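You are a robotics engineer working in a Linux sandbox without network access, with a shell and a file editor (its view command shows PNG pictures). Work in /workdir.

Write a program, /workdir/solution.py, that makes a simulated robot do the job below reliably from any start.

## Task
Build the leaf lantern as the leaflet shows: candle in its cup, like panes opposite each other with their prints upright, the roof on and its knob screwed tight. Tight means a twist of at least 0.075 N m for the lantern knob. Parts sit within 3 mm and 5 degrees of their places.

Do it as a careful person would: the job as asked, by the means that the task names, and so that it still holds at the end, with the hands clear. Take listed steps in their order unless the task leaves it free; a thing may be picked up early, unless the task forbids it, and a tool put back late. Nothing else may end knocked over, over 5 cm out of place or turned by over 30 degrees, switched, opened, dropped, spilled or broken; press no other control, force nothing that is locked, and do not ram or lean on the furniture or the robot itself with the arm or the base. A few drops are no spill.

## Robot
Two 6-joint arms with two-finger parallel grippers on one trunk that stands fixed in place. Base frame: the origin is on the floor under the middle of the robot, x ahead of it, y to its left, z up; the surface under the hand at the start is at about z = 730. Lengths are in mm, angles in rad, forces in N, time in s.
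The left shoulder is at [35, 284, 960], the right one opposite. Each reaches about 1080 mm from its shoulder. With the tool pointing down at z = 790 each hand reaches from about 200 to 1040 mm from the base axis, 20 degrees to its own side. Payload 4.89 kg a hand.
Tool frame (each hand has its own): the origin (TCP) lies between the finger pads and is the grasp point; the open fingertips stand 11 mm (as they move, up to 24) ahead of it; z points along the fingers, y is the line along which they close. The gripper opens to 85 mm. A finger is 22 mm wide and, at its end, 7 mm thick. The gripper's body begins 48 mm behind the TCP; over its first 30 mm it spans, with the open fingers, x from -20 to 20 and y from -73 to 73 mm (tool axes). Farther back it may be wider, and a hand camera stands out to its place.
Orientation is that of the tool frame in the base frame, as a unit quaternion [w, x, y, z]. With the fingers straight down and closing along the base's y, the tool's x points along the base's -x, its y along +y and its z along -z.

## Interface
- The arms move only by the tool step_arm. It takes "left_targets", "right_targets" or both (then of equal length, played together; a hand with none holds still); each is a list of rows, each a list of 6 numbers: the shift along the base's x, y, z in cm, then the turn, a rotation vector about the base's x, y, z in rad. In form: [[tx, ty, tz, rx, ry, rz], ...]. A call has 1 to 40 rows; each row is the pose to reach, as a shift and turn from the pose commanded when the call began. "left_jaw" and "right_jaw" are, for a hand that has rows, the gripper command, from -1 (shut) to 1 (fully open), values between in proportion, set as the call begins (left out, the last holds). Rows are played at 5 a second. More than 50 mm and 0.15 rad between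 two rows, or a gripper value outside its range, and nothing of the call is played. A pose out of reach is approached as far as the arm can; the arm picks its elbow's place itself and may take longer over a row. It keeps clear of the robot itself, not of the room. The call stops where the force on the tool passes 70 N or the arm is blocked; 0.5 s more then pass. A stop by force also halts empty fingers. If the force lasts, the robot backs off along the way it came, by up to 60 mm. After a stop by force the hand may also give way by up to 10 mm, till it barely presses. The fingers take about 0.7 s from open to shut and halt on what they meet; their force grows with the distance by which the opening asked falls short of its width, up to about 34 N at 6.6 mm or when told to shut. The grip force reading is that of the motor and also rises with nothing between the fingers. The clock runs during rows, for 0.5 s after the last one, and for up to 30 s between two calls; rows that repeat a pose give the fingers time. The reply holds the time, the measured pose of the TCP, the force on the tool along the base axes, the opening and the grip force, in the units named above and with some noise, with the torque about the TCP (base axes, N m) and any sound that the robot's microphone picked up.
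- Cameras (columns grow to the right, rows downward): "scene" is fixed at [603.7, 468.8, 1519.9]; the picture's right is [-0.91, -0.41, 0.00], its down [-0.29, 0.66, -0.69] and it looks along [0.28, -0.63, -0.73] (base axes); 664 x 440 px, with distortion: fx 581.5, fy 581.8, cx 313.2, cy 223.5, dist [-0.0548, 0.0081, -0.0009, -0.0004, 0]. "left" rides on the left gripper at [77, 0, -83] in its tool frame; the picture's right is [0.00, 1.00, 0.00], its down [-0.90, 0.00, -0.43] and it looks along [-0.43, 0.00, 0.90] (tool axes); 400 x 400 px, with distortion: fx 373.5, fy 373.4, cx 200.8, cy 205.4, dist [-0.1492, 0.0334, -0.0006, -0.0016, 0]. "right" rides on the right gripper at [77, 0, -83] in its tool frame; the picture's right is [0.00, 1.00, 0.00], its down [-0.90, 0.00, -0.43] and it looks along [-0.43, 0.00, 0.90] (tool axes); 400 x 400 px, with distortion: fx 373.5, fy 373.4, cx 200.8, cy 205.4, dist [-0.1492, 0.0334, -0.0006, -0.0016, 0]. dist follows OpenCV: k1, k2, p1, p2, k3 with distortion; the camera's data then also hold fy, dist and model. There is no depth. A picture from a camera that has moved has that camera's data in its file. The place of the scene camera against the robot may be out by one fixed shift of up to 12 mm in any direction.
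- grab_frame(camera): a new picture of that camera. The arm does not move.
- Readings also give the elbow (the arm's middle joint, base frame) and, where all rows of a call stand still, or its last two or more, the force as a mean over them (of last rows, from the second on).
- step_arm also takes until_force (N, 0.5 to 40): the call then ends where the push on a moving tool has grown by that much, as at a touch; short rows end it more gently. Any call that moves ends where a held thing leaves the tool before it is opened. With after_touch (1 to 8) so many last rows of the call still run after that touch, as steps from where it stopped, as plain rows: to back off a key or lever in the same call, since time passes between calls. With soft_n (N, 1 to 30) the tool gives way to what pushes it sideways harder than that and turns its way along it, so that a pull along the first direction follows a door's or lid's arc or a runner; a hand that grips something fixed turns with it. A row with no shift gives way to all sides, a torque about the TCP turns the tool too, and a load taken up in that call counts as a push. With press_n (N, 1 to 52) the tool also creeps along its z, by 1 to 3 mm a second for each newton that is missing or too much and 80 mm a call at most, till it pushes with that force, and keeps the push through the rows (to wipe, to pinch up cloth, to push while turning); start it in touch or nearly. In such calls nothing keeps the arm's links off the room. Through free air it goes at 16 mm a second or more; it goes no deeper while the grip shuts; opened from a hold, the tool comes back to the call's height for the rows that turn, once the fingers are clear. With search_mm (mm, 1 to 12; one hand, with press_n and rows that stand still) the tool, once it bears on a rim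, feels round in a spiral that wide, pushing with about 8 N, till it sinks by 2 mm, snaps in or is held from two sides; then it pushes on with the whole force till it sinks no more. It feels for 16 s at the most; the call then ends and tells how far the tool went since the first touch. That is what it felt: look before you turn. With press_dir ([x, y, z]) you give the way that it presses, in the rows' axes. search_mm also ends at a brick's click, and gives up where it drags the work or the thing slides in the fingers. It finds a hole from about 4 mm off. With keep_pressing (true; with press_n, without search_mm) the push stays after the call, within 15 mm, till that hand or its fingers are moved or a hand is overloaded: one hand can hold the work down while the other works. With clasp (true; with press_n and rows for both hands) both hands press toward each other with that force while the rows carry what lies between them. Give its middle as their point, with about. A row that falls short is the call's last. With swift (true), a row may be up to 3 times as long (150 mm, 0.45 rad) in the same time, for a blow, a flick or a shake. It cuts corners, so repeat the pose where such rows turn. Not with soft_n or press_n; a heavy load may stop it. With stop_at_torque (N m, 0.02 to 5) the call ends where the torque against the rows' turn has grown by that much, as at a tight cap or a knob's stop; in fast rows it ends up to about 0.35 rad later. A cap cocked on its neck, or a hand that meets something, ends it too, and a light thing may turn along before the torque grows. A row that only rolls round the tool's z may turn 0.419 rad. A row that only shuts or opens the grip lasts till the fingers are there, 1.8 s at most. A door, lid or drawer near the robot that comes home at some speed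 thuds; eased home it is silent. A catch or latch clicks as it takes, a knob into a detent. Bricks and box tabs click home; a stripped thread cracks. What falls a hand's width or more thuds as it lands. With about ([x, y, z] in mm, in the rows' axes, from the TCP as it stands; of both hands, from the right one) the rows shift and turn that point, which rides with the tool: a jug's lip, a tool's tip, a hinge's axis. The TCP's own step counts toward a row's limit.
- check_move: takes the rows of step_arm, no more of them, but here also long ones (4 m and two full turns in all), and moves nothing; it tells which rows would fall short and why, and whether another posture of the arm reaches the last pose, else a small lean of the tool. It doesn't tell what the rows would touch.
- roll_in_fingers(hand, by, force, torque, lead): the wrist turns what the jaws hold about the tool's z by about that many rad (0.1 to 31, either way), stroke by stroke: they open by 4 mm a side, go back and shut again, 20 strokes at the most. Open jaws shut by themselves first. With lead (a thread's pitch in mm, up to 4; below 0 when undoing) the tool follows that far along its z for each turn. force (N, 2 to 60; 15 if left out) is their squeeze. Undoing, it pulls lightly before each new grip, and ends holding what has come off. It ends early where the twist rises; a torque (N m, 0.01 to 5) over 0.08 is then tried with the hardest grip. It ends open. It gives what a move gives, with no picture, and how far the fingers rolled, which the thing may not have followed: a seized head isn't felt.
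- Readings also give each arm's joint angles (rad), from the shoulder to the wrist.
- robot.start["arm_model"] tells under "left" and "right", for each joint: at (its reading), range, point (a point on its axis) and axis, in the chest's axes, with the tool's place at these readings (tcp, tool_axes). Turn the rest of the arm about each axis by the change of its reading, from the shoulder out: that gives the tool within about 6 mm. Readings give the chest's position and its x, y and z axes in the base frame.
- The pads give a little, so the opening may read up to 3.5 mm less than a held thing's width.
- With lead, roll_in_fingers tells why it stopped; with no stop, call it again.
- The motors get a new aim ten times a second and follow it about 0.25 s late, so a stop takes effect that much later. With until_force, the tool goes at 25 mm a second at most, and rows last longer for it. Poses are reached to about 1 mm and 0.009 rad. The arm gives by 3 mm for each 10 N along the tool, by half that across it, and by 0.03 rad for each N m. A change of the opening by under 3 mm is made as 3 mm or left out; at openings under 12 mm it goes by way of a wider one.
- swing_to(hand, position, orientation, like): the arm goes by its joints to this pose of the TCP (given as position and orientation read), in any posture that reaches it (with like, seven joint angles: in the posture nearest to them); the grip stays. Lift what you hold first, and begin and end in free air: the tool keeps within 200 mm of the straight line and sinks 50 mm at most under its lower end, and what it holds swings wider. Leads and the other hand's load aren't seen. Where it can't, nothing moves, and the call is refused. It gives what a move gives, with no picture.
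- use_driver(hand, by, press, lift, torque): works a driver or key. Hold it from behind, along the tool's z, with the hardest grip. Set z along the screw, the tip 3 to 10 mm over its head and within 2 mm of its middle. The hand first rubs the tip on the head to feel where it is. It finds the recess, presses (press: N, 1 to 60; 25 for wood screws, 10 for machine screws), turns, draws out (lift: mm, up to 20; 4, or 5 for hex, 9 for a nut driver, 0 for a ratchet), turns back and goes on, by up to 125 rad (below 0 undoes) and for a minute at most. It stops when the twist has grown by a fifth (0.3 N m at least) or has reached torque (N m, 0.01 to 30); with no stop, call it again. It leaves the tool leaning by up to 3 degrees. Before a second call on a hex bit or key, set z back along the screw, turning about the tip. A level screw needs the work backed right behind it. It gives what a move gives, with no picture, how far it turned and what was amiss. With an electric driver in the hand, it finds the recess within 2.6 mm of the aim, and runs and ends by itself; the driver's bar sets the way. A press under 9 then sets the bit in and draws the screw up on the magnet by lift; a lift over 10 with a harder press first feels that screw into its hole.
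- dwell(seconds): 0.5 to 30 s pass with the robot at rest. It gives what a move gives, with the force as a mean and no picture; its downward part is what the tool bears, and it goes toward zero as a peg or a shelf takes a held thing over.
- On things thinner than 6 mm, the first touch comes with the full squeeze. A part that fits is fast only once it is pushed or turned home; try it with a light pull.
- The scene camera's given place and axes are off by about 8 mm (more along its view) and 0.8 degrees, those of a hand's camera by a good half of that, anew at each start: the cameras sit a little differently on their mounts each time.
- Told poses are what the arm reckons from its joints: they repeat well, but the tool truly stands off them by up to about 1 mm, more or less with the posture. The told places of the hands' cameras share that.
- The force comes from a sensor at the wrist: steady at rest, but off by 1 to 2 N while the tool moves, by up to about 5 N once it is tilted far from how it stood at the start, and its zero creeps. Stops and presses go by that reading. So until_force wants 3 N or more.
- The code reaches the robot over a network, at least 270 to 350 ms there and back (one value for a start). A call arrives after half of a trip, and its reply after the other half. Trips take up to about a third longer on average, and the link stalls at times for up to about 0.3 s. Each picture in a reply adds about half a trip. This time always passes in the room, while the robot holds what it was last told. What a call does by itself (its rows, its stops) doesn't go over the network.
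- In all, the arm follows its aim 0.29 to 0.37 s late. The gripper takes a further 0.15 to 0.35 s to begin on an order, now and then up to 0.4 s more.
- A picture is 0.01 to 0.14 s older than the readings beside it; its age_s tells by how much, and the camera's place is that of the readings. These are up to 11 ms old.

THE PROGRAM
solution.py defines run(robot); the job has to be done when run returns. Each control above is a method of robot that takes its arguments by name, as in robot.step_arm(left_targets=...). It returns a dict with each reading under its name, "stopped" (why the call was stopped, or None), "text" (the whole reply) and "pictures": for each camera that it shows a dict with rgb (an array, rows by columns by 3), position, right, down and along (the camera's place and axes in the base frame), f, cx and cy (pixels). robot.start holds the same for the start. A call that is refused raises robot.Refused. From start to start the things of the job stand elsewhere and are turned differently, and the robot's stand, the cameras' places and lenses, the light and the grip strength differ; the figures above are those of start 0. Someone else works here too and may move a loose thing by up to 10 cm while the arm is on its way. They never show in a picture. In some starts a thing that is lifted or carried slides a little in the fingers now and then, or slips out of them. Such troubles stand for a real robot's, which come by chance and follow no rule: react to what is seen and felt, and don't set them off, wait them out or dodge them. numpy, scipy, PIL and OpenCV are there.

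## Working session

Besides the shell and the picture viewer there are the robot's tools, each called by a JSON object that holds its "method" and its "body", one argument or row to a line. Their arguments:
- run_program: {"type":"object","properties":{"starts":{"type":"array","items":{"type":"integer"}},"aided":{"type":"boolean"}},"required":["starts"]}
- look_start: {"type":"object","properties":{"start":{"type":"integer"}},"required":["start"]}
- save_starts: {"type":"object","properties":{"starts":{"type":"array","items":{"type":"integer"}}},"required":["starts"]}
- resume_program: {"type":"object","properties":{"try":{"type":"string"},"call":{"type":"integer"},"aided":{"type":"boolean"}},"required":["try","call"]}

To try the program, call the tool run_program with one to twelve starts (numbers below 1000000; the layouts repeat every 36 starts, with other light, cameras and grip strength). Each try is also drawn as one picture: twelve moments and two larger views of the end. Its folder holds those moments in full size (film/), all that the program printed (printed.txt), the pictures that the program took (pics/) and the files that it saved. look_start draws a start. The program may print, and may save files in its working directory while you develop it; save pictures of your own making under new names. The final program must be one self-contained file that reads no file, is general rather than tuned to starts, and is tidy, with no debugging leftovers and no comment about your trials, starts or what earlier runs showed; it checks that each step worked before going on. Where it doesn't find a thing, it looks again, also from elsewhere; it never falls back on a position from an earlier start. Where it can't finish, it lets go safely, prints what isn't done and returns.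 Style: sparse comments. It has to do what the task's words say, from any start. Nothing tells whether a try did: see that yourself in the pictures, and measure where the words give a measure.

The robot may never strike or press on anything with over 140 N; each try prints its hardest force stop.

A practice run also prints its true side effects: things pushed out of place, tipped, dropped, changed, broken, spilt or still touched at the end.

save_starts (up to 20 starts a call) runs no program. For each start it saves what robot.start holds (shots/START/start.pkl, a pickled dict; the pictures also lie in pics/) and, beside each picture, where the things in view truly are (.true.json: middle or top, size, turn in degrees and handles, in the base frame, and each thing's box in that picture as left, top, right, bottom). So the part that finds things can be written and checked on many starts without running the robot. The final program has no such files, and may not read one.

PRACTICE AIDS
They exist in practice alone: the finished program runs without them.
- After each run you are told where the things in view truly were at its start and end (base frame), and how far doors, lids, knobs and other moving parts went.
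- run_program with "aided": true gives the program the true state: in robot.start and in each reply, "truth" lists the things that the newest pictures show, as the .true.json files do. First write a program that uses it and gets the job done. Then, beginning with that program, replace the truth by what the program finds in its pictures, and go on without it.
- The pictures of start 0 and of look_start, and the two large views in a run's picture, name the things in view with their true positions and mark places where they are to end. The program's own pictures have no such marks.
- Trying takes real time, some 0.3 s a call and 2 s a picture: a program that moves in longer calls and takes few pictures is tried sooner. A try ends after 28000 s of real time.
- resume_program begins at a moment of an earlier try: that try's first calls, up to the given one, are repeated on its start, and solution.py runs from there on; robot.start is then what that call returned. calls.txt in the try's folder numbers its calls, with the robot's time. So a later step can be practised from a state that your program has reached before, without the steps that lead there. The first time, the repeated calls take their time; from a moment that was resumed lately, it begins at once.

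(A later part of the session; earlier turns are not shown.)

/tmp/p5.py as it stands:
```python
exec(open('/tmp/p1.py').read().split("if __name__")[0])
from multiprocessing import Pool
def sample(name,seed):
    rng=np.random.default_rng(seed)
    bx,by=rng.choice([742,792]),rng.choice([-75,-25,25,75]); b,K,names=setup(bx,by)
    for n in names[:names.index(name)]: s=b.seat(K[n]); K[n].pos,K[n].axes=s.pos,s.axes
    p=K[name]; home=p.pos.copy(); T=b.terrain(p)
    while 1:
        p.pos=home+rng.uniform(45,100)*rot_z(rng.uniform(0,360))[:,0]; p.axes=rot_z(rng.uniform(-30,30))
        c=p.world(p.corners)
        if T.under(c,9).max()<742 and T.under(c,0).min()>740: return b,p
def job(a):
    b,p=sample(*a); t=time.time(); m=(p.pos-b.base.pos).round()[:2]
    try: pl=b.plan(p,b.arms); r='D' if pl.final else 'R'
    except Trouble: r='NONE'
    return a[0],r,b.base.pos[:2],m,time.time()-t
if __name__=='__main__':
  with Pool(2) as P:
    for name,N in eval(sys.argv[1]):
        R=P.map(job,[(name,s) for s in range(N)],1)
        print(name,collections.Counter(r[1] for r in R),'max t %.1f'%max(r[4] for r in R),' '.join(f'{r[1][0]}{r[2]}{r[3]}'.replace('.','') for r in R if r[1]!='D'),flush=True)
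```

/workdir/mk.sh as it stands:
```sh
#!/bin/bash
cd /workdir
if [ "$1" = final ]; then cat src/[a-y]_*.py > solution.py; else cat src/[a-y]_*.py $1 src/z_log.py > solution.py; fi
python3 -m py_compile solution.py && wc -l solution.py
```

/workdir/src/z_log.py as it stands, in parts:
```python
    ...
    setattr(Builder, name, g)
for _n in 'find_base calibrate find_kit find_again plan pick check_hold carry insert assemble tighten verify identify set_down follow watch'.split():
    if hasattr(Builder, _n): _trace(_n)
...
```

```bash
cd /workdir && cat src/a_core.py src/b_see.py
```

```text
"""Builds the leaf lantern: cup, candle, posts, panes, roof and knob, in the leaflet's order."""
import collections
import contextlib
import copy
import functools
import itertools

import cv2
import numpy as np
from scipy.ndimage import gaussian_filter, gaussian_filter1d, maximum_filter
from scipy.spatial import ConvexHull
from scipy.spatial.transform import Rotation

HANDS = {"right": -1, "left": 1}
UP = np.array([0.0, 0.0, 1.0])
TABLE = 730.0
BOARD = 11.0


class Trouble(Exception):
    """A step did not work."""


# ---------------------------------------------------------------- geometry

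def vec(*values):
    return np.array(values, float)


def norm(v):
    return float(np.linalg.norm(v))


def turn(rotvec):
    return Rotation.from_rotvec(rotvec).as_matrix()


def rot_z(degrees):
    c, s = np.cos(np.radians(degrees)), np.sin(np.radians(degrees))
    return np.array([[c, -s, 0], [s, c, 0], [0, 0, 1]])


def rot_y(degrees):
    c, s = np.cos(np.radians(degrees)), np.sin(np.radians(degrees))
    return np.array([[c, 0, s], [0, 1, 0], [-s, 0, c]])


def wrap(degrees, period=360.0):
    return (degrees + period / 2) % period - period / 2


def heading(v):
    return float(np.degrees(np.arctan2(v[1], v[0])))


def lattice(*ranges):
    return np.array(list(itertools.product(*ranges)), float)


def circle(radius, count=10):
    angles = np.arange(count) * 2 * np.pi / count
    return np.c_[radius * np.cos(angles), radius * np.sin(angles), np.zeros(count)]


def tool_axes(pose):
    """A pose is (x, y, z, yaw, tilt): fingers down, leaning by tilt away from the camera, then turned by yaw."""
    return rot_z(pose[3]) @ rot_y(-pose[4]) @ np.diag([-1.0, 1.0, -1.0])


def raised(pose, by):
    return pose + vec(0, 0, by, 0, 0)


def tipped(pose, pivot, by):
    new = pose + vec(0, 0, 0, 0, by)
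    new[:3] = pivot + tool_axes(new) @ tool_axes(pose).T @ (pose[:3] - pivot)
    return new


def fingertip(width):
    """How far the fingertips stand ahead of the TCP at this opening."""
    return np.sqrt(57.0 ** 2 - (width / 2 - 5.7) ** 2) - 33.0


# ---------------------------------------------------------------- shapes

class Solid:
    """A convex body: its bounding planes and points along its edges."""

    def __init__(self, corners, keep=None, spacing=2.2, counts=(1, 40), creases=True):
        self.corners = corners = np.array(corners, float)
        hull = ConvexHull(corners)
        self.planes = np.unique(hull.equations.round(5), axis=0)
        rows = []
        for i, k in itertools.product(range(len(hull.simplices)), range(3)):
            a, b = hull.equations[[i, hull.neighbors[i, k]], :3]
            if i < hull.neighbors[i, k] and a @ b < 0.9999:
                p, q = corners[np.delete(hull.simplices[i], k)]
                count = int(np.clip(round(norm(q - p) / spacing), *counts))
                rows += [(p + (q - p) * (j + 0.5) / count, (q - p) / norm(q - p), a, b) for j in range(count)]
        self.edges = np.array([row for row in rows if keep is None or keep(*row[0])]).reshape(-1, 4, 3)
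        self.creases = creases

    def outline(self, eye):
        """Points, directions and inward directions of the edges that face the eye."""
        points, along, a, b = self.edges.transpose(1, 0, 2)
        front_a, front_b = ((eye - points) * a).sum(1) > 0, ((eye - points) * b).sum(1) > 0
        rim = front_a != front_b
        seen = rim | (front_a & front_b & ((a * b).sum(1) < 0.5) & self.creases)
        return points[seen], along[seen], (-(a + b) * rim[:, None])[seen]

    def hides(self, points, eye, margin):
        near = points @ self.planes[:, :3].T + self.planes[:, 3] - margin
        far = self.planes[:, :3] @ eye + self.planes[:, 3] - margin
        share = near / np.where(near == far, 1e-9, near - far)
        enter = np.where(near > 0, np.where(far < 0, share, 9.0), 0.0).max(1)
        return enter < np.where((near <= 0) & (far > 0), share, 1.0).min(1)

    def distance(self, points):
        return (points @ self.planes[:, :3].T + self.planes[:, 3]).max(-1)


def nothing(x, y, z):
    return False


def box(half_x, half_y, low, high, **options):
    return Solid(lattice((-half_x, half_x), (-half_y, half_y), (low, high)), **options)


def lathe(profile, sides=36, **options):
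    angles = np.arange(sides) * 2 * np.pi / sides
    return Solid([(r * np.cos(a), r * np.sin(a), z) for r, z in profile for a in angles], creases=False, **options)


def square_stack(profile, **options):
    return Solid([(i * r, j * r, z) for r, z in profile for i in (-1, 1) for j in (-1, 1)], **options)


def post_solids():
    rib = [(1.9, 9, 0), (1.9, 9, 106), (3.4, 8, 110)]
    outer = lambda x, y, z: z > 109.9 or (max(abs(x), abs(y)) > 8.9 and not 0.1 < z < 20 and z < 105.9)
    ribs = [Solid([(i * a, j * b, z) for *ends, z in rib for a in ends for b in ends], outer, 1.2, (3, 12))
            for i in (-1, 1) for j in (-1, 1)]
    return ribs + [box(5, 5, 0, 110, keep=lambda x, y, z: z > 109.9, spacing=1.2)]


SHAPES = {
    "base": [box(66, 66, 0, 26)],
    "cup": [lathe([(22.8, 0), (23.6, 18.5), (22.2, 20.5)])],
    "candle": [lathe([(18.4, 0), (19.9, 2.3), (19.9, 45), (19.1, 47.8)]), lathe([(3, 47), (3, 63)], 8, keep=nothing)],
    "post": post_solids(),
    "pane": [box(42.2, 1.5, 0, 87.7, counts=(4, 24))],
    "post rack": [box(30, 30, 0, 18, keep=nothing)],
    "pane rack": [box(38, 26, 0, 18, keep=nothing)],
    "roof": [square_stack([(66, 0), (66, 10), (18, 35)]), box(15, 15, 35, 52, keep=lambda x, y, z: z > 40),
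             lathe([(3.1, 52), (3.1, 61), (2, 62)], 16, spacing=1.0)],
    "knob": [lathe([(12.4, 12.4), (12.5, 22.3), (6.9, 26.2), (2.5, 27.8)], 12, spacing=1.5),
             lathe([(7.8, 0), (7.9, 13)], 24, spacing=1.5)],
}
GOLD = np.array([[0.5], [0.5], [-1.5]], np.float32)
TINTS = {"cup": GOLD, "knob": GOLD}
TONES = {
    "board": ((0.0, 0.0, -0.1), (0.08, 0.09, 0.4)),
    "base": ((-0.17, 0.30, -0.22), (0.07, 0.07, 0.4)),
    "roof": ((-0.35, 0.18, -0.66), (0.09, 0.10, 0.4)),
    "cup": ((0.10, -0.65, -0.3), (0.20, 0.25, 0.9)),
    "knob": ((0.05, -0.55, -0.15), (0.20, 0.25, 0.9)),
    "candle": ((-0.09, 0.19, 0.25), (0.09, 0.09, 0.3)),
    "pane": ((-0.09, 0.19, 0.20), (0.09, 0.09, 0.3)),
    "post": ((0.13, -0.10, -0.85), (0.05, 0.28, 0.55)),
    "flame": ((0.10, -0.45, 0.0), (0.12, 0.2, 0.5)),
}
LOOKALIKES = {"cup": "knob", "knob": "cup", "candle": "pane", "pane": "candle", "post": "pane"}
SECTIONS = {"base": [25], "roof": [9], "cup": [15], "knob": [18], "candle": [46], "post": [25, 45, 65, 85, 105],
            "pane": [87]}
SYMMETRY = {"base": 90, "roof": 90, "cup": 0, "knob": 30, "candle": 0, "post": 90, "pane": 180}


class Part:
    """A thing with its pose; the origin is the middle of its foot. spot is its x, y and turn on the base."""

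    def __init__(self, kind, pos, axes=None, solids=None):
        self.kind, self.pos, self.spot = kind, np.array(pos, float), None
        self.axes = np.eye(3) if axes is None else axes
        self.solids = solids or SHAPES[kind]

    def world(self, points):
        return self.pos + np.asarray(points) @ self.axes.T

    def local(self, points):
        return (np.asarray(points) - self.pos) @ self.axes

    @property
    def yaw(self):
        return heading(self.axes[:, 0])

    @property
    def lean(self):
        return float(np.degrees(np.arccos(np.clip(self.axes[2, 2], -1, 1))))

    @property
    def corners(self):
        """The corners of its solids, in its own frame."""
        return np.concatenate([solid.corners for solid in self.solids])

    @property
    def middle(self):
        return self.world((0, 0, self.corners[:, 2].max() / 2))

    def at(self, pos, axes):
        twin = copy.copy(self)
        twin.pos, twin.axes = pos, axes
        return twin

    def flipped(self):
        """The part turned end for end where it lies."""
        return self.at(self.world((0, 0, self.solids[0].corners[:, 2].max())), self.axes @ rot_y(180))

    def distance(self, points):
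        return np.min([solid.distance(self.local(points)) for solid in self.solids], axis=0)

    def hides(self, points, eye, margin):
        return np.any([s.hides(self.local(points), self.local(eye), margin) for s in self.solids], axis=0)


def finger_solids(width):
    tip, half = fingertip(width), width / 2
    profile = [(11, half, tip), (11, half + 7, tip), (11, half + 13, tip - 6), (14, half + 20, tip - 36),
               (14, half + 31, tip - 48), (14, half, tip - 48)]
    return [Solid([(i * x, side * y, z) for x, y, z in profile for i in (-1, 1)], keep=nothing)
            for side in (-1, 1)]


GRIPPER = [box(20, 66, -80, -48, keep=nothing), lathe([(48, -280), (42, -80)], 8, keep=nothing),
           Solid(lattice((30, 100), (-16, 16), (-118, -76)), keep=nothing)]


# ---------------------------------------------------------------- pictures

def rise(kind, change):
    """How strongly a change of colour speaks for a step onto a part of this kind."""
    if kind in TINTS:
        return (change @ TINTS[kind])[..., 0].clip(0)
    return np.sqrt(np.einsum("...i,...i", change, change))


class View:
    """A picture and its camera; mount holds the camera's measured shift and turn against its told place."""

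    def __init__(self, picture, mount, bias):
        self.rgb = picture["rgb"].astype(np.float32)
        u, _, vt = np.linalg.svd(np.array([picture["right"], picture["down"], picture["along"]], float).T)
        self.told, self.told_axes = picture["position"] + bias, u @ vt
        self.focal = vec(picture["f"], picture.get("fy", picture["f"]))
        self.middle = vec(picture["cx"], picture["cy"])
        self.dist = np.array(picture.get("dist", np.zeros(5)), float)
        self.size = vec(*self.rgb.shape[1::-1])
        self.mount, self.blinds = mount, []

    @property
    def eye(self):
        return self.told + self.told_axes @ self.mount[:3]

    def sight_axes(self, point):
        """Axes whose z runs from the point to the camera."""
        return Rotation.align_vectors([self.eye - point], [UP])[0].as_matrix()

    def project(self, points):
        c = (points - self.eye) @ self.told_axes @ turn(self.mount[3:])
        x, y = np.moveaxis(np.clip(c[..., :2] / np.maximum(c[..., 2:], 1.0), -1.2, 1.2), -1, 0)
        k1, k2, p1, p2, k3 = self.dist
        r = x * x + y * y
        gain = 1 + r * (k1 + r * (k2 + r * k3))
        bent = x * gain + 2 * p1 * x * y + p2 * (r + 2 * x * x), y * gain + p1 * (r + 2 * y * y) + 2 * p2 * x * y
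        return np.stack(bent, -1) * self.focal + self.middle

    def shows(self, points, others=(), border=5):
        pixels = self.project(points)
        seen = ((pixels > border) & (pixels < self.size - 1 - border)).all(-1)
        for other in [*others, *self.blinds]:
            seen &= ~other.hides(points, self.eye, 1.2)
        return seen

    def sample(self, image, pixels, border=cv2.BORDER_REPLICATE):
        flat = pixels.reshape(-1, 2).astype(np.float32)
        count = len(flat)
        flat = np.pad(flat, ((0, -count % 512 or 512), (0, 0))).reshape(-1, 512, 2)
        values = cv2.remap(image, flat, None, cv2.INTER_LINEAR, borderMode=border)
        return values.reshape(-1, *image.shape[2:])[:count].reshape(*pixels.shape[:-1], *image.shape[2:])

    def plan(self, image, points):
        """The image's values at these points of the room; nothing outside the picture."""
        return self.sample(image, self.project(points), cv2.BORDER_CONSTANT)

    def outline(self, part, scene):
        """The part's visible edge points (in its own frame), their pixels, normals and inward signs."""
        eye, rows = part.local(self.eye), []
        depth = 2 if part.kind in TINTS else 1  # brass shows no edge against brass behind it either
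        for solid in part.solids:
            edges = np.stack(solid.outline(eye), 1)
            for other in part.solids:
                if other is not solid:
                    edges = edges[~other.hides(eye + depth * (edges[:, 0] - eye), eye, -0.1)]
            rows.append(edges)
        edges = np.concatenate(rows)
        edges = edges[self.shows(part.world(edges[:, 0]), [p for p in scene if p is not part])]
        pixels = self.project(part.world(edges[:, 0]))
        along = self.project(part.world(edges[:, 0] + 0.1 * edges[:, 1])) - pixels
        normals = along[:, ::-1] * [1, -1] / np.maximum(np.linalg.norm(along, axis=1), 1e-9)[:, None]
        inward = np.sign(((self.project(part.world(edges[:, 0] + 0.1 * edges[:, 2])) - pixels) * normals).sum(1))
        return edges[:, 0], pixels, normals * np.where(inward < 0, -1, 1)[:, None], inward != 0

    def trace(self, part, scene, reach):
        """Looks across each visible edge of the part for the step in colour that belongs to it."""
        points, pixels, normals, _ = self.outline(part, scene)
        tangents = normals[:, ::-1] * [1, -1]
        steps = np.arange(-reach - 3, reach + 3.01, 0.25)
        spots = pixels[:, None, None] + steps[:, None, None] * normals[:, None, None] \
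            + vec(-1.5, -0.5, 0.5, 1.5)[:, None] * tangents[:, None, None]
        slope = rise(part.kind, 4 * gaussian_filter1d(self.sample(self.rgb, spots).mean(2), 2.6, 1, 1))
        peak = (slope > np.roll(slope, 1, 1)) & (slope >= np.roll(slope, -1, 1)) & (abs(steps) <= reach)
        merit = peak * np.sqrt(slope) * np.exp(-(steps / reach) ** 2)
        best, rows = np.clip(merit.argmax(1), 1, len(steps) - 2), np.arange(len(points))
        a, b, c = (slope[rows, best + k] for k in (-1, 0, 1))
        offsets = steps[best] + 0.125 * np.clip((a - c) / np.minimum(a - 2 * b + c, -1e-6), -1, 1)
        weights = peak[rows, best] * b ** 2 / (b ** 2 + 5.0 ** 2)
        gaps = pixels[:, None] - pixels
        across, along = abs((gaps * normals[:, None]).sum(2)), abs((gaps * tangents[:, None]).sum(2))
        crowded = ((across > 0.7) & (across < 3.5) & (along < 3) & (abs(normals @ normals.T) > 0.95)).any(1)
        return points, pixels + offsets[:, None] * normals, normals, weights * np.where(crowded, 0.2, 1.0)

    def support(self, part, scene):
        """The share of the part's outline that the picture bears out, and how many points tell."""
        points, found, normals, weights = self.trace(part, scene, 2.5)
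        miss = abs(((self.project(part.world(points)) - found) * normals).sum(1))
        return float(((miss < 1.2) & (weights > 0.05)).sum() / max(len(points), 1)), len(points)

    def gradients(self):
        smooth = cv2.GaussianBlur(self.rgb, (0, 0), 0.8)
        return [cv2.Sobel(smooth, -1, *order, scale=1 / 8) for order in ((1, 0), (0, 1))]

    def tones(self):
        """Redness, blueness and lightness, each against the wooden board's."""
        r, g, b = np.log(cv2.GaussianBlur(self.rgb, (0, 0), 0.7) + 8).transpose(2, 0, 1)
        tones = np.stack([r - g, b - g, g], 2)
        wood = (abs(b - g + 0.33) < 0.22) & (abs(r - g - 0.1) < 0.15)
        if not wood.any():
            return tones
        return tones - np.median(tones[wood & (g >= np.median(g[wood]) - 0.2)], 0)

    def likeness(self, kind):
        middle, spread = np.float32(TONES[kind])
        tones = self.tones.copy()
        tones[..., 0] += 0.55 * tones[..., 1] * (kind == "post")  # tells its ruddy wood from the rack's in any shade
        glare = (self.rgb.min(2) > 245) & (kind in ("candle", "pane"))
        return np.maximum(np.exp(-0.5 * (((tones - middle) / spread) ** 2).sum(2)), glare)

    def free(self, covers):
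        """1 where the covers leave the picture free, else 0."""
        mask = np.ones(self.rgb.shape[:2], np.float32)
        for cover in covers:
            for solid in cover.solids:
                cv2.fillConvexPoly(mask, cv2.convexHull(np.int32(self.project(cover.world(solid.corners)))), 0)
        return mask

    def evidence(self, kind, covers):
        """For each pixel, its weighted likeness to this kind and its weight; covers may hide or mimic the part."""
        like = np.sqrt(self.likeness(kind))
        mimics = [cover for cover in covers if cover.kind in (kind, LOOKALIKES.get(kind))]
        weight = self.free(mimics + self.blinds) * np.maximum(self.free(covers), like)
        return np.dstack([like * weight, weight])

    def match(self, part, scene, moves, pivot):
        """For each (shift, turn) of the part, the summed evidence for its outline, and the count of points."""
        points, pixels, normals, _ = (a[::2] for a in self.outline(part, scene))
        points = part.world(points)
        flow = [self.project(points + step) - pixels for step in np.eye(3)]
        flow += [100 * (self.project(points + np.cross(step, points - pivot)) - pixels) for step in np.eye(3) / 100]
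        nx, ny = normals.T[:, :, None].astype(np.float32)
        sums = []
        for batch in np.array_split(moves, len(moves) // 1000 + 1):
            gx, gy = (self.sample(image, pixels + np.tensordot(batch, flow, 1)) for image in self.gradients)
            across, along = gx * nx + gy * ny, gx * ny - gy * nx
            edge = (rise(part.kind, across) - 0.35 * (rise(part.kind, along) + rise(part.kind, -along))).clip(0)
            sums.append((edge / (edge + 8)).sum(1))
        return np.concatenate(sums), len(points)


def solve(sights, marks, move, sigma, x, reach):
    """One robust least-squares step on the unknowns x, which move() applies and whose spread is sigma."""
    def misses(values):
        move(values)
        return np.concatenate([((view.project(part.world(points)) - found) * normals).sum(1)
                               for (view, part), (points, found, normals, _) in zip(sights, marks)])

    weights, miss, change = np.concatenate([mark[3] for mark in marks]), misses(x), np.zeros(len(x))
    slopes = np.array([(misses(x + step) - miss) * 100 for step in np.diag(sigma / 100)]).T
    for softness in reach / vec(2, 3, 4, 4):
        w = weights / (1 + ((miss + slopes @ change) / softness) ** 2)
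        change = np.linalg.solve(slopes.T * w @ slopes + np.eye(len(x)), -slopes.T @ (w * miss) - x / sigma)
    move(x + change * sigma)
    return x + change * sigma


def fit(part, views, scene, spans, sigma, frame=np.eye(3), pivot=None, trials=16000):
    """Searches within spans, then lays the part's outline on the pictures' edges; gives the share borne out.

    spans and sigma hold three shifts in mm and three turns in degrees, in the axes of frame.
    """
    start, start_axes = part.pos.copy(), part.axes.copy()
    pivot = start if pivot is None else pivot
    units = np.kron(np.diag([1, np.pi / 180]), frame.T)

    def move(values):
        step = values @ units
        part.pos, part.axes = pivot + step[:3] + turn(step[3:]) @ (start - pivot), turn(step[3:]) @ start_axes

    pixel = min(norm(view.eye - part.pos) / view.focal[0] for view in views)
    size = abs(part.corners).max()
    steps = 1.5 * pixel * np.repeat([1, np.degrees(1 / size)], 3)
    while np.prod(2 * np.ceil(spans / steps) + 1) > trials:
        steps *= 1.05
    grid = lattice(*(np.arange(-n, n + 1) for n in np.ceil(spans / steps))) * steps
    sums, counts = zip(*(view.match(part, scene, grid @ units, pivot) for view in views))
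    merit = sum(sums) / max(sum(counts), 1) - 0.03 * ((grid / np.maximum(spans, 1e-6)) ** 2).sum(1)
    x, sights = grid[merit.argmax()], [(view, part) for view in views]
    for reach in (3.5, 2.5, 2.0):
        move(x)
        x = solve(sights, [view.trace(part, scene, reach) for view in views], move, sigma + 1e-6, x, reach)
    shares, counts = np.transpose([view.support(part, scene) for view in views])
    return float(shares @ counts / max(counts.sum(), 20))


def calibrate(base, views):
    """Finds the camera's mount and the base's pose from pictures of the base taken all round it."""
    marks, mount, start, start_axes = [], views[0].mount, base.pos.copy(), base.axes.copy()
    for view in views:
        seen = Part("base", start, start_axes)
        fit(seen, [view], [], vec(12, 12, 14, 0, 0, 3), vec(9, 9, 9, 1, 1, 3), view.sight_axes(start))
        marks.append(view.trace(seen, [], 2.0))

    def move(values):
        mount[:], base.pos, base.axes = values[:6], start + values[6:9], rot_z(values[9]) @ start_axes

    x = np.r_[mount, np.zeros(4)]
    for reach in (60.0, 15.0, 5.0, 2.0, 2.0):
        x = solve([(view, base) for view in views], marks, move, vec(4, 4, 7, 0.007, 0.007, 0.007, 9, 9, 1.5, 5), x, reach)
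    return min(view.support(base, [])[0] for view in views)


CELL = 1.5
GROUND = np.stack(np.meshgrid(np.arange(520, 1080, CELL), np.arange(-600, 600, CELL), 0.0, indexing="ij"), -1)[:, :, 0]


def agreement(views, kind, plane, heights, covers=()):
    """How well the pictures agree on this kind's colour at the points of a level plane, for each height."""
    images = [view.evidence(kind, covers) for view in views]
    totals = (sum(view.plan(image, plane + z * UP) for view, image in zip(views, images)) for z in heights)
    return np.array([(total[..., 0] / np.maximum(total[..., 1], min(len(views), 2))) ** 2 for total in totals])


def hallmark(views, part):
    """How plainly the pictures show the part's colour, or what tells its ends apart: a flame, a hole."""
    if part.kind != "cup":
        tone, heights = ("flame", [54]) if part.kind == "candle" else (part.kind, SECTIONS[part.kind])
        return agreement(views, tone, part.world([(0, 0, z) for z in heights]), [0]).mean()
    contrasts = []
    for view in views:
        floor = 7 * UP * (part.local(view.eye)[2] > 0)
        hole, rim = (view.plan(view.tones, part.world(floor + circle(radius))) for radius in (3.5, 8))
        contrasts.append(np.median(np.linalg.norm(hole - rim, axis=1)))
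    return min(2 * np.median(contrasts), 1)


def board_outline(views, z, inside):
    """The outline of the wooden board that lies under the given point."""
    wood = np.max([agreement([view], "board", GROUND, [z])[0] for view in views], 0) > 0.4
    patches = cv2.findContours(cv2.morphologyEx(np.uint8(wood), cv2.MORPH_OPEN, np.ones((5, 5))),
                               cv2.RETR_EXTERNAL, cv2.CHAIN_APPROX_SIMPLE)[0]
    if not patches:
        raise Trouble("the board was not found")
    patch = max(patches, key=cv2.contourArea)[:, 0]
    return cv2.convexHull(np.float32([*GROUND[patch[:, 1], patch[:, 0], :2], *inside]))


def sweep(views, model, layers, yaws):
    """Where the pictures show a patch of the model's colour and shape: (score, part) pairs, best first.

    The model stands at x = y = 0; layers are the heights at which its sections are compared.
    """
    plans = agreement(views, model.kind, GROUND, layers)
    reach = int((abs(model.corners[:, :2]).max() * 1.42 + 14) / CELL)
    spots = lattice(*[np.arange(-reach, reach + 1) * CELL] * 2, [0])
    scores = []
    for yaw in yaws:
        gaps = np.array([model.distance(spots @ rot_z(yaw) + z * UP).reshape(2 * reach + 1, -1) for z in layers])
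        ring = abs(gaps.min(0) - 9) < 3
        inside = sum(cv2.filter2D(plan, -1, (gap < 0) / (gap < 0).sum()) for plan, gap in zip(plans, gaps))
        scores.append(inside / len(layers) - cv2.filter2D(plans[-1], -1, ring / ring.sum()))
    best, turns = np.max(scores, 0), np.argmax(scores, 0)
    peaks = sorted(zip(*np.nonzero((best == maximum_filter(best, 15)) & (best > 0.2))), key=lambda k: -best[k])
    return [(best[k], Part(model.kind, GROUND[k] + rot_z(yaws[turns[k]]) @ model.pos,
                           rot_z(yaws[turns[k]]) @ model.axes)) for k in peaks]


def glimpses(views, kind, covers, terrain):
    """Where the pictures show this kind's colour resting on something, however the part lies; best first."""
    plane, heights = GROUND[::2, ::2], np.arange(TABLE + 10, TABLE + 220, 6)
    volume = agreement(views, kind, plane, heights, covers)
    size = np.clip(np.sort(np.ptp(Part(kind, UP).corners, axis=0))[1] / 4, 5, 18) / (2 * CELL)
    volume = gaussian_filter(volume, (1, size, size)) - gaussian_filter(volume, (1, 3.5 * size, 3.5 * size))
    rest = heights[:, None, None] - terrain.under(plane, 20)
    volume *= (rest < 45) & (heights[:, None, None] > terrain.under(plane, 0) - 90)
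    peaks = np.argwhere((volume == maximum_filter(volume, (25, 21, 21))) & (volume > 0.03))
    return [plane[i, j] + heights[k] * UP for k, i, j in sorted(peaks, key=lambda peak: -volume[tuple(peak)])]


def postures(views, kind, covers, spot, terrain):
    """Ways in which a part may lie near the spot, flat on the terrain or propped up, each filling its colour as seen."""
    step, random = 2.5, np.random.default_rng(0)
    span = np.arange(-110, 111, step)
    plane = (spot * (1, 1, 0) + lattice(span, span, [0])).reshape(len(span), -1, 3)
    volume = agreement(views, kind, plane, spot[2] + span, covers)
    volume[spot[2] + span < terrain.heights.min()] = -1
    model = Part(kind, np.zeros(3))
    points = random.uniform(model.corners.min(0) - 9, model.corners.max(0) + 9, (9000, 3))
    gaps, points = model.distance(points), points - model.middle
    inner, halo = points[(gaps < 0) & (gaps > -6)][:150], points[abs(gaps - 6) < 2][:150]
    skin = 0.96 * np.concatenate([inner, model.corners - model.middle])

    def spread_out(samples, middles, turns):
        return middles[:, None] + samples @ turns.transpose(0, 2, 1)

    def colour(points):
        cells = np.rint((points - spot - span[0]) / step).astype(int).clip(0, len(span) - 1)
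        return volume[cells[..., 2], cells[..., 0], cells[..., 1]]

    leans = (35, 90, 150 if kind == "knob" else 80)
    for lean, yaw in [(0, 0), (0, 45), (5, 0), (180, 0), *itertools.product(leans, range(0, 360, 60))]:
        middle, axes, flat = spot, rot_z(yaw) @ rot_y(lean), lean in (0, 90, 150, 180)
        for spread in 0.8 ** np.arange(14):
            noise = random.normal(size=(2, 200, 3)) * spread * (np.arange(200) > 0)[:, None]
            middles, turns = middle + 18 * noise[0], turn(0.4 * noise[1] * (UP if flat else 1)) @ axes
            if flat:
                points = spread_out(skin, middles, turns)
                middles[:, 2] += (terrain.under(points, 0) - points[..., 2]).max(1)
            filled, spilt = (colour(spread_out(samples, middles, turns)) for samples in (inner, halo))
            best = (filled.mean(1) - 0.6 * spilt.clip(0).mean(1)).argmax()
            middle, axes = middles[best], turns[best]
        yield Part(kind, middle - axes @ model.middle, axes)
```

```bash
cd /workdir && cat st.py lg.sh; cat /tmp/p1.py; cat /tmp/p6.py; ls runs | tail -30
```

```text
#!/usr/bin/env python3
# one line per event worth noting, for each run
import sys,re,glob
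for r in sorted(sum([glob.glob(f'/workdir/runs/{a}*') for a in sys.argv[1:]],[])):
    L=open(r+'/log.txt').read().splitlines(); out=[]; kind=''; n=0; lastcall=''; holds=0
    for i,l in enumerate(L):
        if l.startswith('  #') and ' pic ' not in l: lastcall=l
        if l.startswith('> assemble'): n+=1; kind=f"{n}:"+re.search(r"'(\w+)@",l).group(1)
        if l.startswith('> insert'): holds=0
        if l.startswith('> check_hold'):
            holds+=1
        if l.startswith('< insert') and holds>1: out.append(f'{kind} tries{holds}')
        if 'left the tool' in l: out.append(f'{kind} SLIP '+re.sub(r' F .*?(stopped in row \d+).*',r' \1',l.strip())[:90])
        if l.startswith('< check_hold'):
            sh,sl,sw=eval(l[13:])
            if sl>1.5 or sh<0.7: out.append(f"{kind} hold {sh} {sl} {sw}")
        if 'TRUE' in l:
            o=eval(re.search(r'off (\[.*?\])',l).group(1)); t=float(re.search(r'tilt (\S+)',l).group(1)); m=float(re.search(r'mine (\S+)',l).group(1))
            if max(map(abs,o[:2]))>2.6 or abs(o[2])>3.2 or abs(t-m)>1.4: out.append(f'{kind} {L[i-1].split()[0]} '+l.strip()[5:])
        if l.startswith('< verify') and 'False' in l: out.append(f'{kind} VERIFY '+L[i-1].strip()[:150])
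        if l.startswith('DROP') or l.startswith('TROUBLE') or l.startswith('< identify'): out.append(f'{kind} {lastcall.split()[0]} '+l[:90])
        if 'Traceback' in l: out.append('CRASH '+L[-2])
    pr=[l for l in open(r+'/printed.txt').read().splitlines() if l.strip()]
    print(r.split('/')[-1], f'steps {n}', lastcall.split()[:2], pr[-2:] or '')
    for o in out[:30]: print('    ',o)
#!/bin/bash
# lg.sh run n [head]
awk -v k=$2 '/> assemble/{n++} n==k' /workdir/runs/$1/log.txt | grep -v " plan \|> check_hold" | sed -E 's/(left|right) joints allow[^]]*\]//; s/stopped in row ([0-9]+) \([a-z ]+\): /STOP\1 /; s/the force on the tool changed/force/' | cut -c1-${4:-190} | head -${3:-200}
exec(open('/workdir/dev.py').read())
class Rb: start=pickle.load(open('/workdir/shots/3/start.pkl','rb'))
def setup(bx,by):
    b=Builder(Rb); K=kit(vec(bx,by,741)); b.scene=list(K.values()); b.base=K['base']; b.watching=True
    slab=Solid(lattice((bx-90,bx+230),(by-410,by+410),(-11,0)),keep=nothing)
    b.fixtures=[Part('board',741*UP,solids=[slab])]+[Part("leaflet", (bx+230 + 20 * step + 100, 0, TABLE),solids=[box(100, 800, 0, 43 * step, keep=nothing)]) for step in range(1, 8)]
    names=['cup','candle']+[f'post{i}' for i in range(4)]+[f'pane{i}' for i in (0,3,1,2)]+['roof','knob']
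    corners = [(x * (SOCKET + 0.2), y * (SOCKET + 0.2), 0) for x in (1, -1) for y in (1, -1)]
    sides = [(SOCKET, 0, 90), (-SOCKET, 0, 90), (0, -SOCKET, 0), (0, SOCKET, 0)]
    for n,sp in zip(names,[(0,0,0)]*2+corners+sides+[(0,0,0)]*2): K[n].spot=sp
    return b,K,names
if __name__=='__main__':
  for bx,by in ((742,25),(792,75),(792,-75)):
    b,K,names=setup(bx,by); print(bx,by)
    for n in names:
        t=time.time(); p=K[n]
        try:
            a,g,_,_,pl,fin=b.plan(p,b.arms); pl=pl[3]; T=b.terrain(p)
            print(' ',n,a.name,g.round(),round(pl),'slack',round(a.slack(g)),'room',T.room(a.body(g,GRIPS[p.kind].take)),round(time.time()-t,2))
        except Trouble as e: print(n,e)
        s=b.seat(p); p.pos,p.axes=s.pos,s.axes
exec(open('/tmp/p5.py').read().split("def job(a)")[0])
def job(a):
    b,p=sample(*a); t=time.time(); m=(p.pos-b.base.pos).round()[:2]; b.placed=[q for q in b.scene if q.spot and norm(q.pos-b.seat(q).pos)<1]; r=''
    for k in range(3):
        pl=b.plan(p,b.arms)
        if pl:
            r+='D' if pl.final else 'R'
            if pl.final: break
            p.pos,p.axes=held_at(pl.place,pl.hold)
        else:
            try: arm,o,i=b.side_way(p)
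            except Trouble: r+='NONE'; break
            g=grasp_pose(p,*o[3:]); r+=f"K({arm.name[0]}{o[3]:.0f}/{o[4]:.0f} s{norm(g-i):.0f} l{norm(o-i):.0f})"; p.pos=p.pos+o[:3]-g[:3]
    return a[0],r,b.base.pos[:2],m,time.time()-t
with Pool(2) as P:
    for name,N in eval(sys.argv[1]):
        R=P.map(job,[(name,s) for s in range(N)],1)
        print(name,collections.Counter(r[1][0] for r in R),'max t %.1f'%max(r[4] for r in R),'\n'.join(f'{r[2]}{r[3]} {r[1]}'.replace('.','') for r in R if r[1]!='D'),flush=True)
025_start11
025_start13
025_start16
025_start19
025_start26
025_start4
025_start8
025_start9
026_start36
026_start37
026_start38
026_start39
026_start40
026_start41
026_start42
026_start43
027_start44
027_start45
028_start46
028_start47
028_start48
028_start49
028_start50
028_start51
028_start52
028_start53
028_start54
028_start55
028_start56
028_start57
```

```bash
cd /workdir && sed -i 's/identify set_down follow watch/identify set_down follow watch rake side_way inspect/' src/z_log.py && ./mk.sh && python3 /tmp/p1.py; grep -n "" runs/028_start49/calls.txt | tail -0; ./st.py 028_start49 028_start55; grep -n "> assemble\|> find_again\|< find_again" runs/028_start49/log.txt | tail -5
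```

```text
1458 solution.py
742 25
  cup left [877. 103. 766. -60.   0.] -60 slack 49 room 12 0.71
  candle left [876.  25. 784. -15.   8.] -15 slack 52 room 12 0.7
  post0 right [ 752. -110.  839.    0.    0.] 0 slack 159 room 12 0.22
  post1 right [ 752. -170.  839.    0.    0.] 0 slack 182 room 12 0.23
  post2 right [ 812. -110.  839.    0.    0.] 0 slack 104 room 12 0.22
  post3 right [ 812. -170.  839.    0.    0.] 0 slack 125 room 12 0.22
  pane0 left [738. 210. 817. -90.   0.] -90 slack 212 room 12 0.19
  pane3 left [902. 210. 817. -90.   0.] -90 slack 53 room 12 0.17
  pane1 left [790. 210. 817. -90.   0.] 0 slack 162 room 12 0.19
  pane2 left [846. 210. 817. -90.   0.] 0 slack 108 room 12 0.16
  roof right [ 852. -290.  801.    0.    0.] 0 slack 121 room 12 0.23
  knob right [877. -43. 770. 135.   0.] 135 slack 26 room 12 0.42
792 75
  cup left [927. 154. 766. -60.   4.] -60 slack 32 room 12 0.59
  candle left [925.  76. 785. -15.  12.] -15 slack 43 room 12 0.6
  post0 right [800. -60. 841.   0.  16.] 0 slack 156 room 12 0.23
  post1 right [ 802. -120.  839.    0.    0.] 0 slack 117 room 12 0.18
  post2 right [862. -60. 840.   0.   4.] 0 slack 55 room 12 0.21
  post3 right [ 862. -120.  839.    0.    0.] 0 slack 62 room 12 0.2
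  pane0 left [788. 260. 817. -90.   0.] -90 slack 176 room 12 0.2
  pane3 left [952. 260. 818. -90.   4.] -90 slack 18 room 12 0.17
  pane1 left [840. 260. 817. -90.   0.] 0 slack 125 room 12 0.19
  pane2 left [896. 260. 817. -90.   0.] 0 slack 70 room 12 0.15
  roof right [ 902. -240.  801.    0.    0.] 0 slack 62 room 12 0.18
  knob right [925.  -1. 772.  75.  32.] 75 slack 41 room 8 0.39
792 -75
  cup right [923.  -1. 768.  45.  20.] 45 slack 41 room 12 0.57
  candle right [925. -76. 785.  15.  12.] 15 slack 43 room 12 0.6
  post0 right [ 802. -210.  839.    0.    0.] 0 slack 147 room 12 0.22
  post1 right [ 802. -270.  839.    0.    0.] 0 slack 161 room 12 0.22
  post2 right [ 862. -210.  839.    0.    0.] 0 slack 89 room 12 0.23
  post3 right [ 862. -270.  839.    0.    0.] 0 slack 102 room 12 0.22
  pane0 left [788. 113. 819. -90.  20.] -90 slack 162 room 12 0.2
  pane3 left [952. 115. 819. -90.  32.] -90 slack 15 room 12 0.16
  pane1 left [840. 111. 818. -90.   8.] 0 slack 94 room 12 0.2
  pane2 left [896. 110. 817. -90.   0.] 0 slack 29 room 12 0.16
  roof right [ 902. -390.  801.    0.    0.] 0 slack 81 room 12 0.24
  knob right [ 925. -143.  771.   15.    8.] 15 slack 51 room 5 0.46
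028_start49 steps 12 ['#249', 't564'] ['Stopped: no hand can get at the knob as it lies. Not done: 1 knob(s) not placed, knob not tight.']
     1:cup tries2
     5:post hold 0.89 2.06 0.91
     12:knob #246 < identify knob@[920.1, 12.3, 740.9]lean4
028_start55 steps 12 ['#335', 't824'] ['Stopped: no hand can get at the knob as it lies. Not done: 1 knob(s) not placed, knob not tight.']
     12:knob #243 < identify None
     12:knob #251 < identify None
     12:knob #260 < identify None
     12:knob #269 < identify None
     12:knob #291 < identify None
     12:knob #299 < identify None
     12:knob #307 < identify None
     12:knob #315 < identify None
     12:knob #332 < identify knob@[832.9, 43.5, 737.9]
573:> assemble ['pane@[897.5, 209.6, 741.0]']
629:> assemble ['roof@[902.1, -289.8, 741.0]']
680:> assemble ['knob@[927.4, -42.7, 741.0]']
697:> find_again ['knob@[927.5, -42.5, 741.0]', ['knob@[927.4, -42.7, 741.0]', 'knob@[792.4, 25.4, 909.0]']]
770:< find_again None
```

{"method": "run_program", "body": {
  "starts": [49,55]
}}

```text
start 49: the program ran to its end; ended at 807 s after 288 calls; force stops 0; side effects: none; picture: runs/029_start49/film.png
truly, at the start (base frame, mm): lantern cup middle [927.0, 103.0, 751.0], turned -90.0 degrees; battery candle middle [927.0, 25.0, 772.0], turned -90.0 degrees; grooved post middle [802.0, -110.0, 796.0], turned -90.0 degrees; grooved post middle [802.0, -170.0, 796.0], turned -90.0 degrees; grooved post middle [862.0, -110.0, 796.0], turned -90.0 degrees; grooved post middle [862.0, -170.0, 796.0], turned -90.0 degrees; fern pane middle [788.0, 210.0, 785.0], turned -90.0 degrees; fern pane middle [952.0, 210.0, 785.0], turned -90.0 degrees; berry pane middle [840.0, 210.0, 785.0], turned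 -90.0 degrees; berry pane middle [896.0, 210.0, 785.0], turned -90.0 degrees; lantern roof middle [902.0, -290.0, 772.0], turned -90.0 degrees; lantern knob middle [927.0, -43.0, 755.0], turned -90.0 degrees; slate lantern base middle [792.0, 25.0, 757.0], turned -90.0 degrees; lantern board middle [862.0, 25.0, 744.0], turned -90.0 degrees
truly, at the end (base frame, mm): grooved post middle [840.0, 73.0, 804.0], turned -89.0 degrees; grooved post middle [744.0, -23.0, 804.0], turned -90.0 degrees; grooved post middle [744.0, 73.0, 804.0], turned -90.0 degrees; fern pane middle [744.0, 24.0, 811.0], turned -90.0 degrees; berry pane middle [792.0, 73.0, 811.0], turned 0.0 degrees; lantern roof middle [792.0, 26.0, 882.0], turned -90.0 degrees; lantern knob middle [792.0, 26.0, 917.0], turned -89.0 degrees

start 55: the program ran to its end; ended at 736 s after 258 calls; force stops 0; side effects: none; picture: runs/029_start55/film.png
truly, at the start (base frame, mm): lantern cup middle [877.0, 103.0, 751.0], turned -90.0 degrees; battery candle middle [877.0, 25.0, 772.0], turned -90.0 degrees; grooved post middle [752.0, -110.0, 796.0], turned -90.0 degrees; grooved post middle [752.0, -170.0, 796.0], turned -90.0 degrees; grooved post middle [812.0, -110.0, 796.0], turned -90.0 degrees; grooved post middle [812.0, -170.0, 796.0], turned -90.0 degrees; fern pane middle [738.0, 210.0, 785.0], turned -90.0 degrees; fern pane middle [902.0, 210.0, 785.0], turned -90.0 degrees; berry pane middle [790.0, 210.0, 785.0], turned -90.0 degrees; berry pane middle [846.0, 210.0, 785.0], turned -90.0 degrees; lantern roof middle [852.0, -290.0, 772.0], turned -90.0 degrees; lantern knob middle [877.0, -43.0, 755.0], turned -90.0 degrees; slate lantern base middle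 [742.0, 25.0, 757.0], turned -90.0 degrees; bud posy middle [752.0, 708.0, 806.0], turned -90.0 degrees
truly, at the end (base frame, mm): grooved post middle [790.0, 73.0, 804.0], turned -90.0 degrees; grooved post middle [790.0, -23.0, 804.0], turned -91.0 degrees; grooved post middle [694.0, 73.0, 804.0], turned -90.0 degrees; grooved post middle [694.0, -23.0, 804.0], turned -90.0 degrees; fern pane middle [694.0, 25.0, 811.0], turned -90.0 degrees; berry pane middle [742.0, -23.0, 811.0], turned 0.0 degrees; berry pane middle [743.0, 73.0, 811.0], turned 0.0 degrees; lantern roof middle [742.0, 25.0, 882.0], turned -89.0 degrees; lantern knob middle [742.0, 25.0, 917.0], turned -90.0 degrees; bud posy middle [752.0, 708.0, 806.0], turned -90.0 degrees
```

```bash
cd /workdir && ./st.py 029; ./lg.sh 029_start49 12 | grep -v "err \|    fit" | head -70
```

```text
029_start49 steps 12 ['#288', 't807'] 
     4:post hold 0.89 1.75 0.96
     10:pane SLIP #195 t434 l n26  [888.1, 200.0, 876.2] stopped in row 9
     10:pane #216 < identify pane@[897.3, 210.3, 741.2]
     10:pane hold 0.95 4.63 0.96
029_start55 steps 12 ['#258', 't735'] 
     2:candle tries2
> assemble ['knob@[927.4, -42.8, 740.7]']
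> pick ['knob@[927.4, -42.8, 740.7]']
  #253 t580 r n19 {'right_jaw': -0.01} [923.7, -51.4, 836.7] F [1.9, -1.0, 0.6] T [0.07, 0.26, 0.11] w 41.2 
  #254 pic right
  #255 t584 r n12  [924.4, -42.6, 837.3] F [0.4, -1.4, 1.3] T [0.15, 0.12, 0.03] w 41.2 
  #256 t589 r n18 {'until_force': 8} [924.4, -43.0, 772.1] F [0.6, -1.0, 1.5] T [0.12, 0.12, 0.02] w 41.2 
  #257 pic right
  #258 t591 r n4 {'right_jaw': -1.0} [924.3, -43.0, 772.1] F [0.5, -1.1, 1.6] T [0.08, 0.13, 0.01] w 24.8 
  #259 pic right
< pick ['right', [925.23, -42.59, 771.1, 14.51, 12.0], [[3.53, 0.0, 30.33], [[-0.94, -0.25, -0.21], [-0.26, 0.97, -0.0], [0.2, 0.05, -0.98]]], 12.0, [789.76, 24.5, 939.1, 14.93, 12.0], True]
> insert ['right', 14.93]
> carry ['right', [789.27, 24.23, 973.71, 14.93, 12.03]]
  #260 t598 r n23  [787.9, 23.8, 974.4] F [0.5, -1.2, 0.6] T [0.15, 0.13, 0.02] w 24.8 
< carry True
  #261 pic right
> watch ['right']
  #262 pic left
< watch ['.', True]
< check_hold [0.94, 0.0, 0.92]
  #263 t603 r n21 {'until_force': 3.5} [788.7, 24.2, 940.5] F [0.3, -0.5, 2.1] T [-0.01, 0.05, 0.02] w 24.8 STOP18 force by as much as was asked; the commanded pose now lies on the row's lin
< insert True
  #264 t605 r n4 {'right_jaw': -0.11} [788.7, 24.2, 940.5] F [0.3, -1.0, 1.6] T [0.12, 0.09, 0.02] w 38.4 
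  #265 pic right
  #266 t608 r n8  [788.4, 24.1, 995.2] F [0.4, -0.9, 1.0] T [0.12, 0.09, 0.01] w 38.4 
  #267 pic right
> verify ['right', 'knob@[792.8, 25.1, 909.2]', ['.', '.']]
> watch ['right']
  #268 pic left
< watch ['.', True]
< verify True
< assemble None
> tighten ['knob@[792.5, 25.2, 908.7]']
  #269 t611 r n6 {'right_jaw': -0.01} [791.7, 25.3, 992.6] F [-0.2, -0.4, 0.8] T [0.05, 0.01, 0.01] w 42.4 
  #270 t615 r n14 {'until_force': 8, 'right_jaw': -0.01} [791.7, 25.1, 942.7] F [-0.0, -0.3, 0.6] T [0.04, -0.01, 0.03] w 42.4 
  #271 t617 r n3  [791.8, 25.2, 942.8] F [-0.4, -0.5, 1.0] T [0.03, -0.06, 0.02] w 42.4 
  #272 t658 r n0 {'hand': 'right', 'by': 10.0, 'lead': 1.0, 'torque': 0.12} [791.7, 25.5, 941.6] F [-0.1, -0.3, 0.3] T [0.01, -0.03, 0.01] w 37.6 fingers rolled: 10.001 | strokes: 5
  #273 t661 r n9 {'until_force': 8, 'right_jaw': -0.01} [791.9, 25.0, 941.7] F [0.0, -0.5, 0.6] T [0.06, -0.01, 0.01] w 42.4 
  #274 t662 r n3  [791.7, 24.9, 940.7] F [0.1, -0.4, 0.5] T [0.04, 0.01, 0.0] w 42.4 
  #275 t704 r n0 {'hand': 'right', 'by': 10.0, 'lead': 1.0, 'torque': 0.12} [792.1, 25.3, 939.5] F [0.1, -0.4, 0.5] T [0.07, 0.0, 0.01] w 37.6 fingers rolled: 10.001 | strokes: 5
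  #276 t707 r n9 {'until_force': 8, 'right_jaw': -0.01} [791.6, 25.0, 939.3] F [0.1, -0.3, 0.6] T [0.06, 0.0, 0.03] w 42.4 
  #277 t708 r n3  [791.6, 25.1, 939.6] F [-0.1, -0.4, 0.6] T [0.06, 0.0, 0.02] w 42.4 
  #278 t750 r n0 {'hand': 'right', 'by': 10.0, 'lead': 1.0, 'torque': 0.12} [792.6, 25.0, 938.5] F [-0.1, -0.4, 0.3] T [0.04, -0.03, 0.0] w 36.3 fingers rolled: 10.001 | strokes: 5
  #279 t753 r n9 {'until_force': 8, 'right_jaw': -0.01} [792.0, 24.7, 937.8] F [0.0, -0.5, 0.4] T [0.07, 0.01, -0.01] w 42.4 
  #280 t754 r n3  [792.0, 24.8, 937.8] F [0.0, -0.5, 0.4] T [0.09, 0.02, 0.0] w 42.4 
  #281 t793 r n0 {'hand': 'right', 'by': 10.0, 'lead': 1.0, 'torque': 0.12} [792.3, 25.6, 937.3] F [0.2, -0.6, 0.7] T [0.04, 0.01, 0.02] w 37.6 fingers rolled: 7.697 | strokes: 5 | stopped: 
  #282 t795 r n4 {'right_jaw': -0.11} [792.3, 25.5, 937.4] F [0.1, -0.4, 0.5] T [0.03, 0.0, 0.01] w 37.6 
  #283 pic right
  #284 t798 r n8  [792.1, 25.2, 992.7] F [-0.0, -0.6, 0.6] T [0.07, 0.0, -0.01] w 37.6 
  #285 pic right
> verify ['right', 'knob@[792.5, 25.2, 908.7]', ['.', '.'], 6.0]
> watch ['right']
  #286 pic left
< watch ['.', True]
< verify True
< tighten True
  #287 t804 r n18  [519.7, -430.2, 1050.3] F [-0.4, -0.6, 0.8] T [0.02, 0.02, 0.01] w 37.6 
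  #288 t807 l n12  [518.7, 429.7, 1049.5] F [-0.7, -0.3, 0.2] T [0.03, -0.08, 0.01] w 85.3 
MEM 308 cpu 37
```

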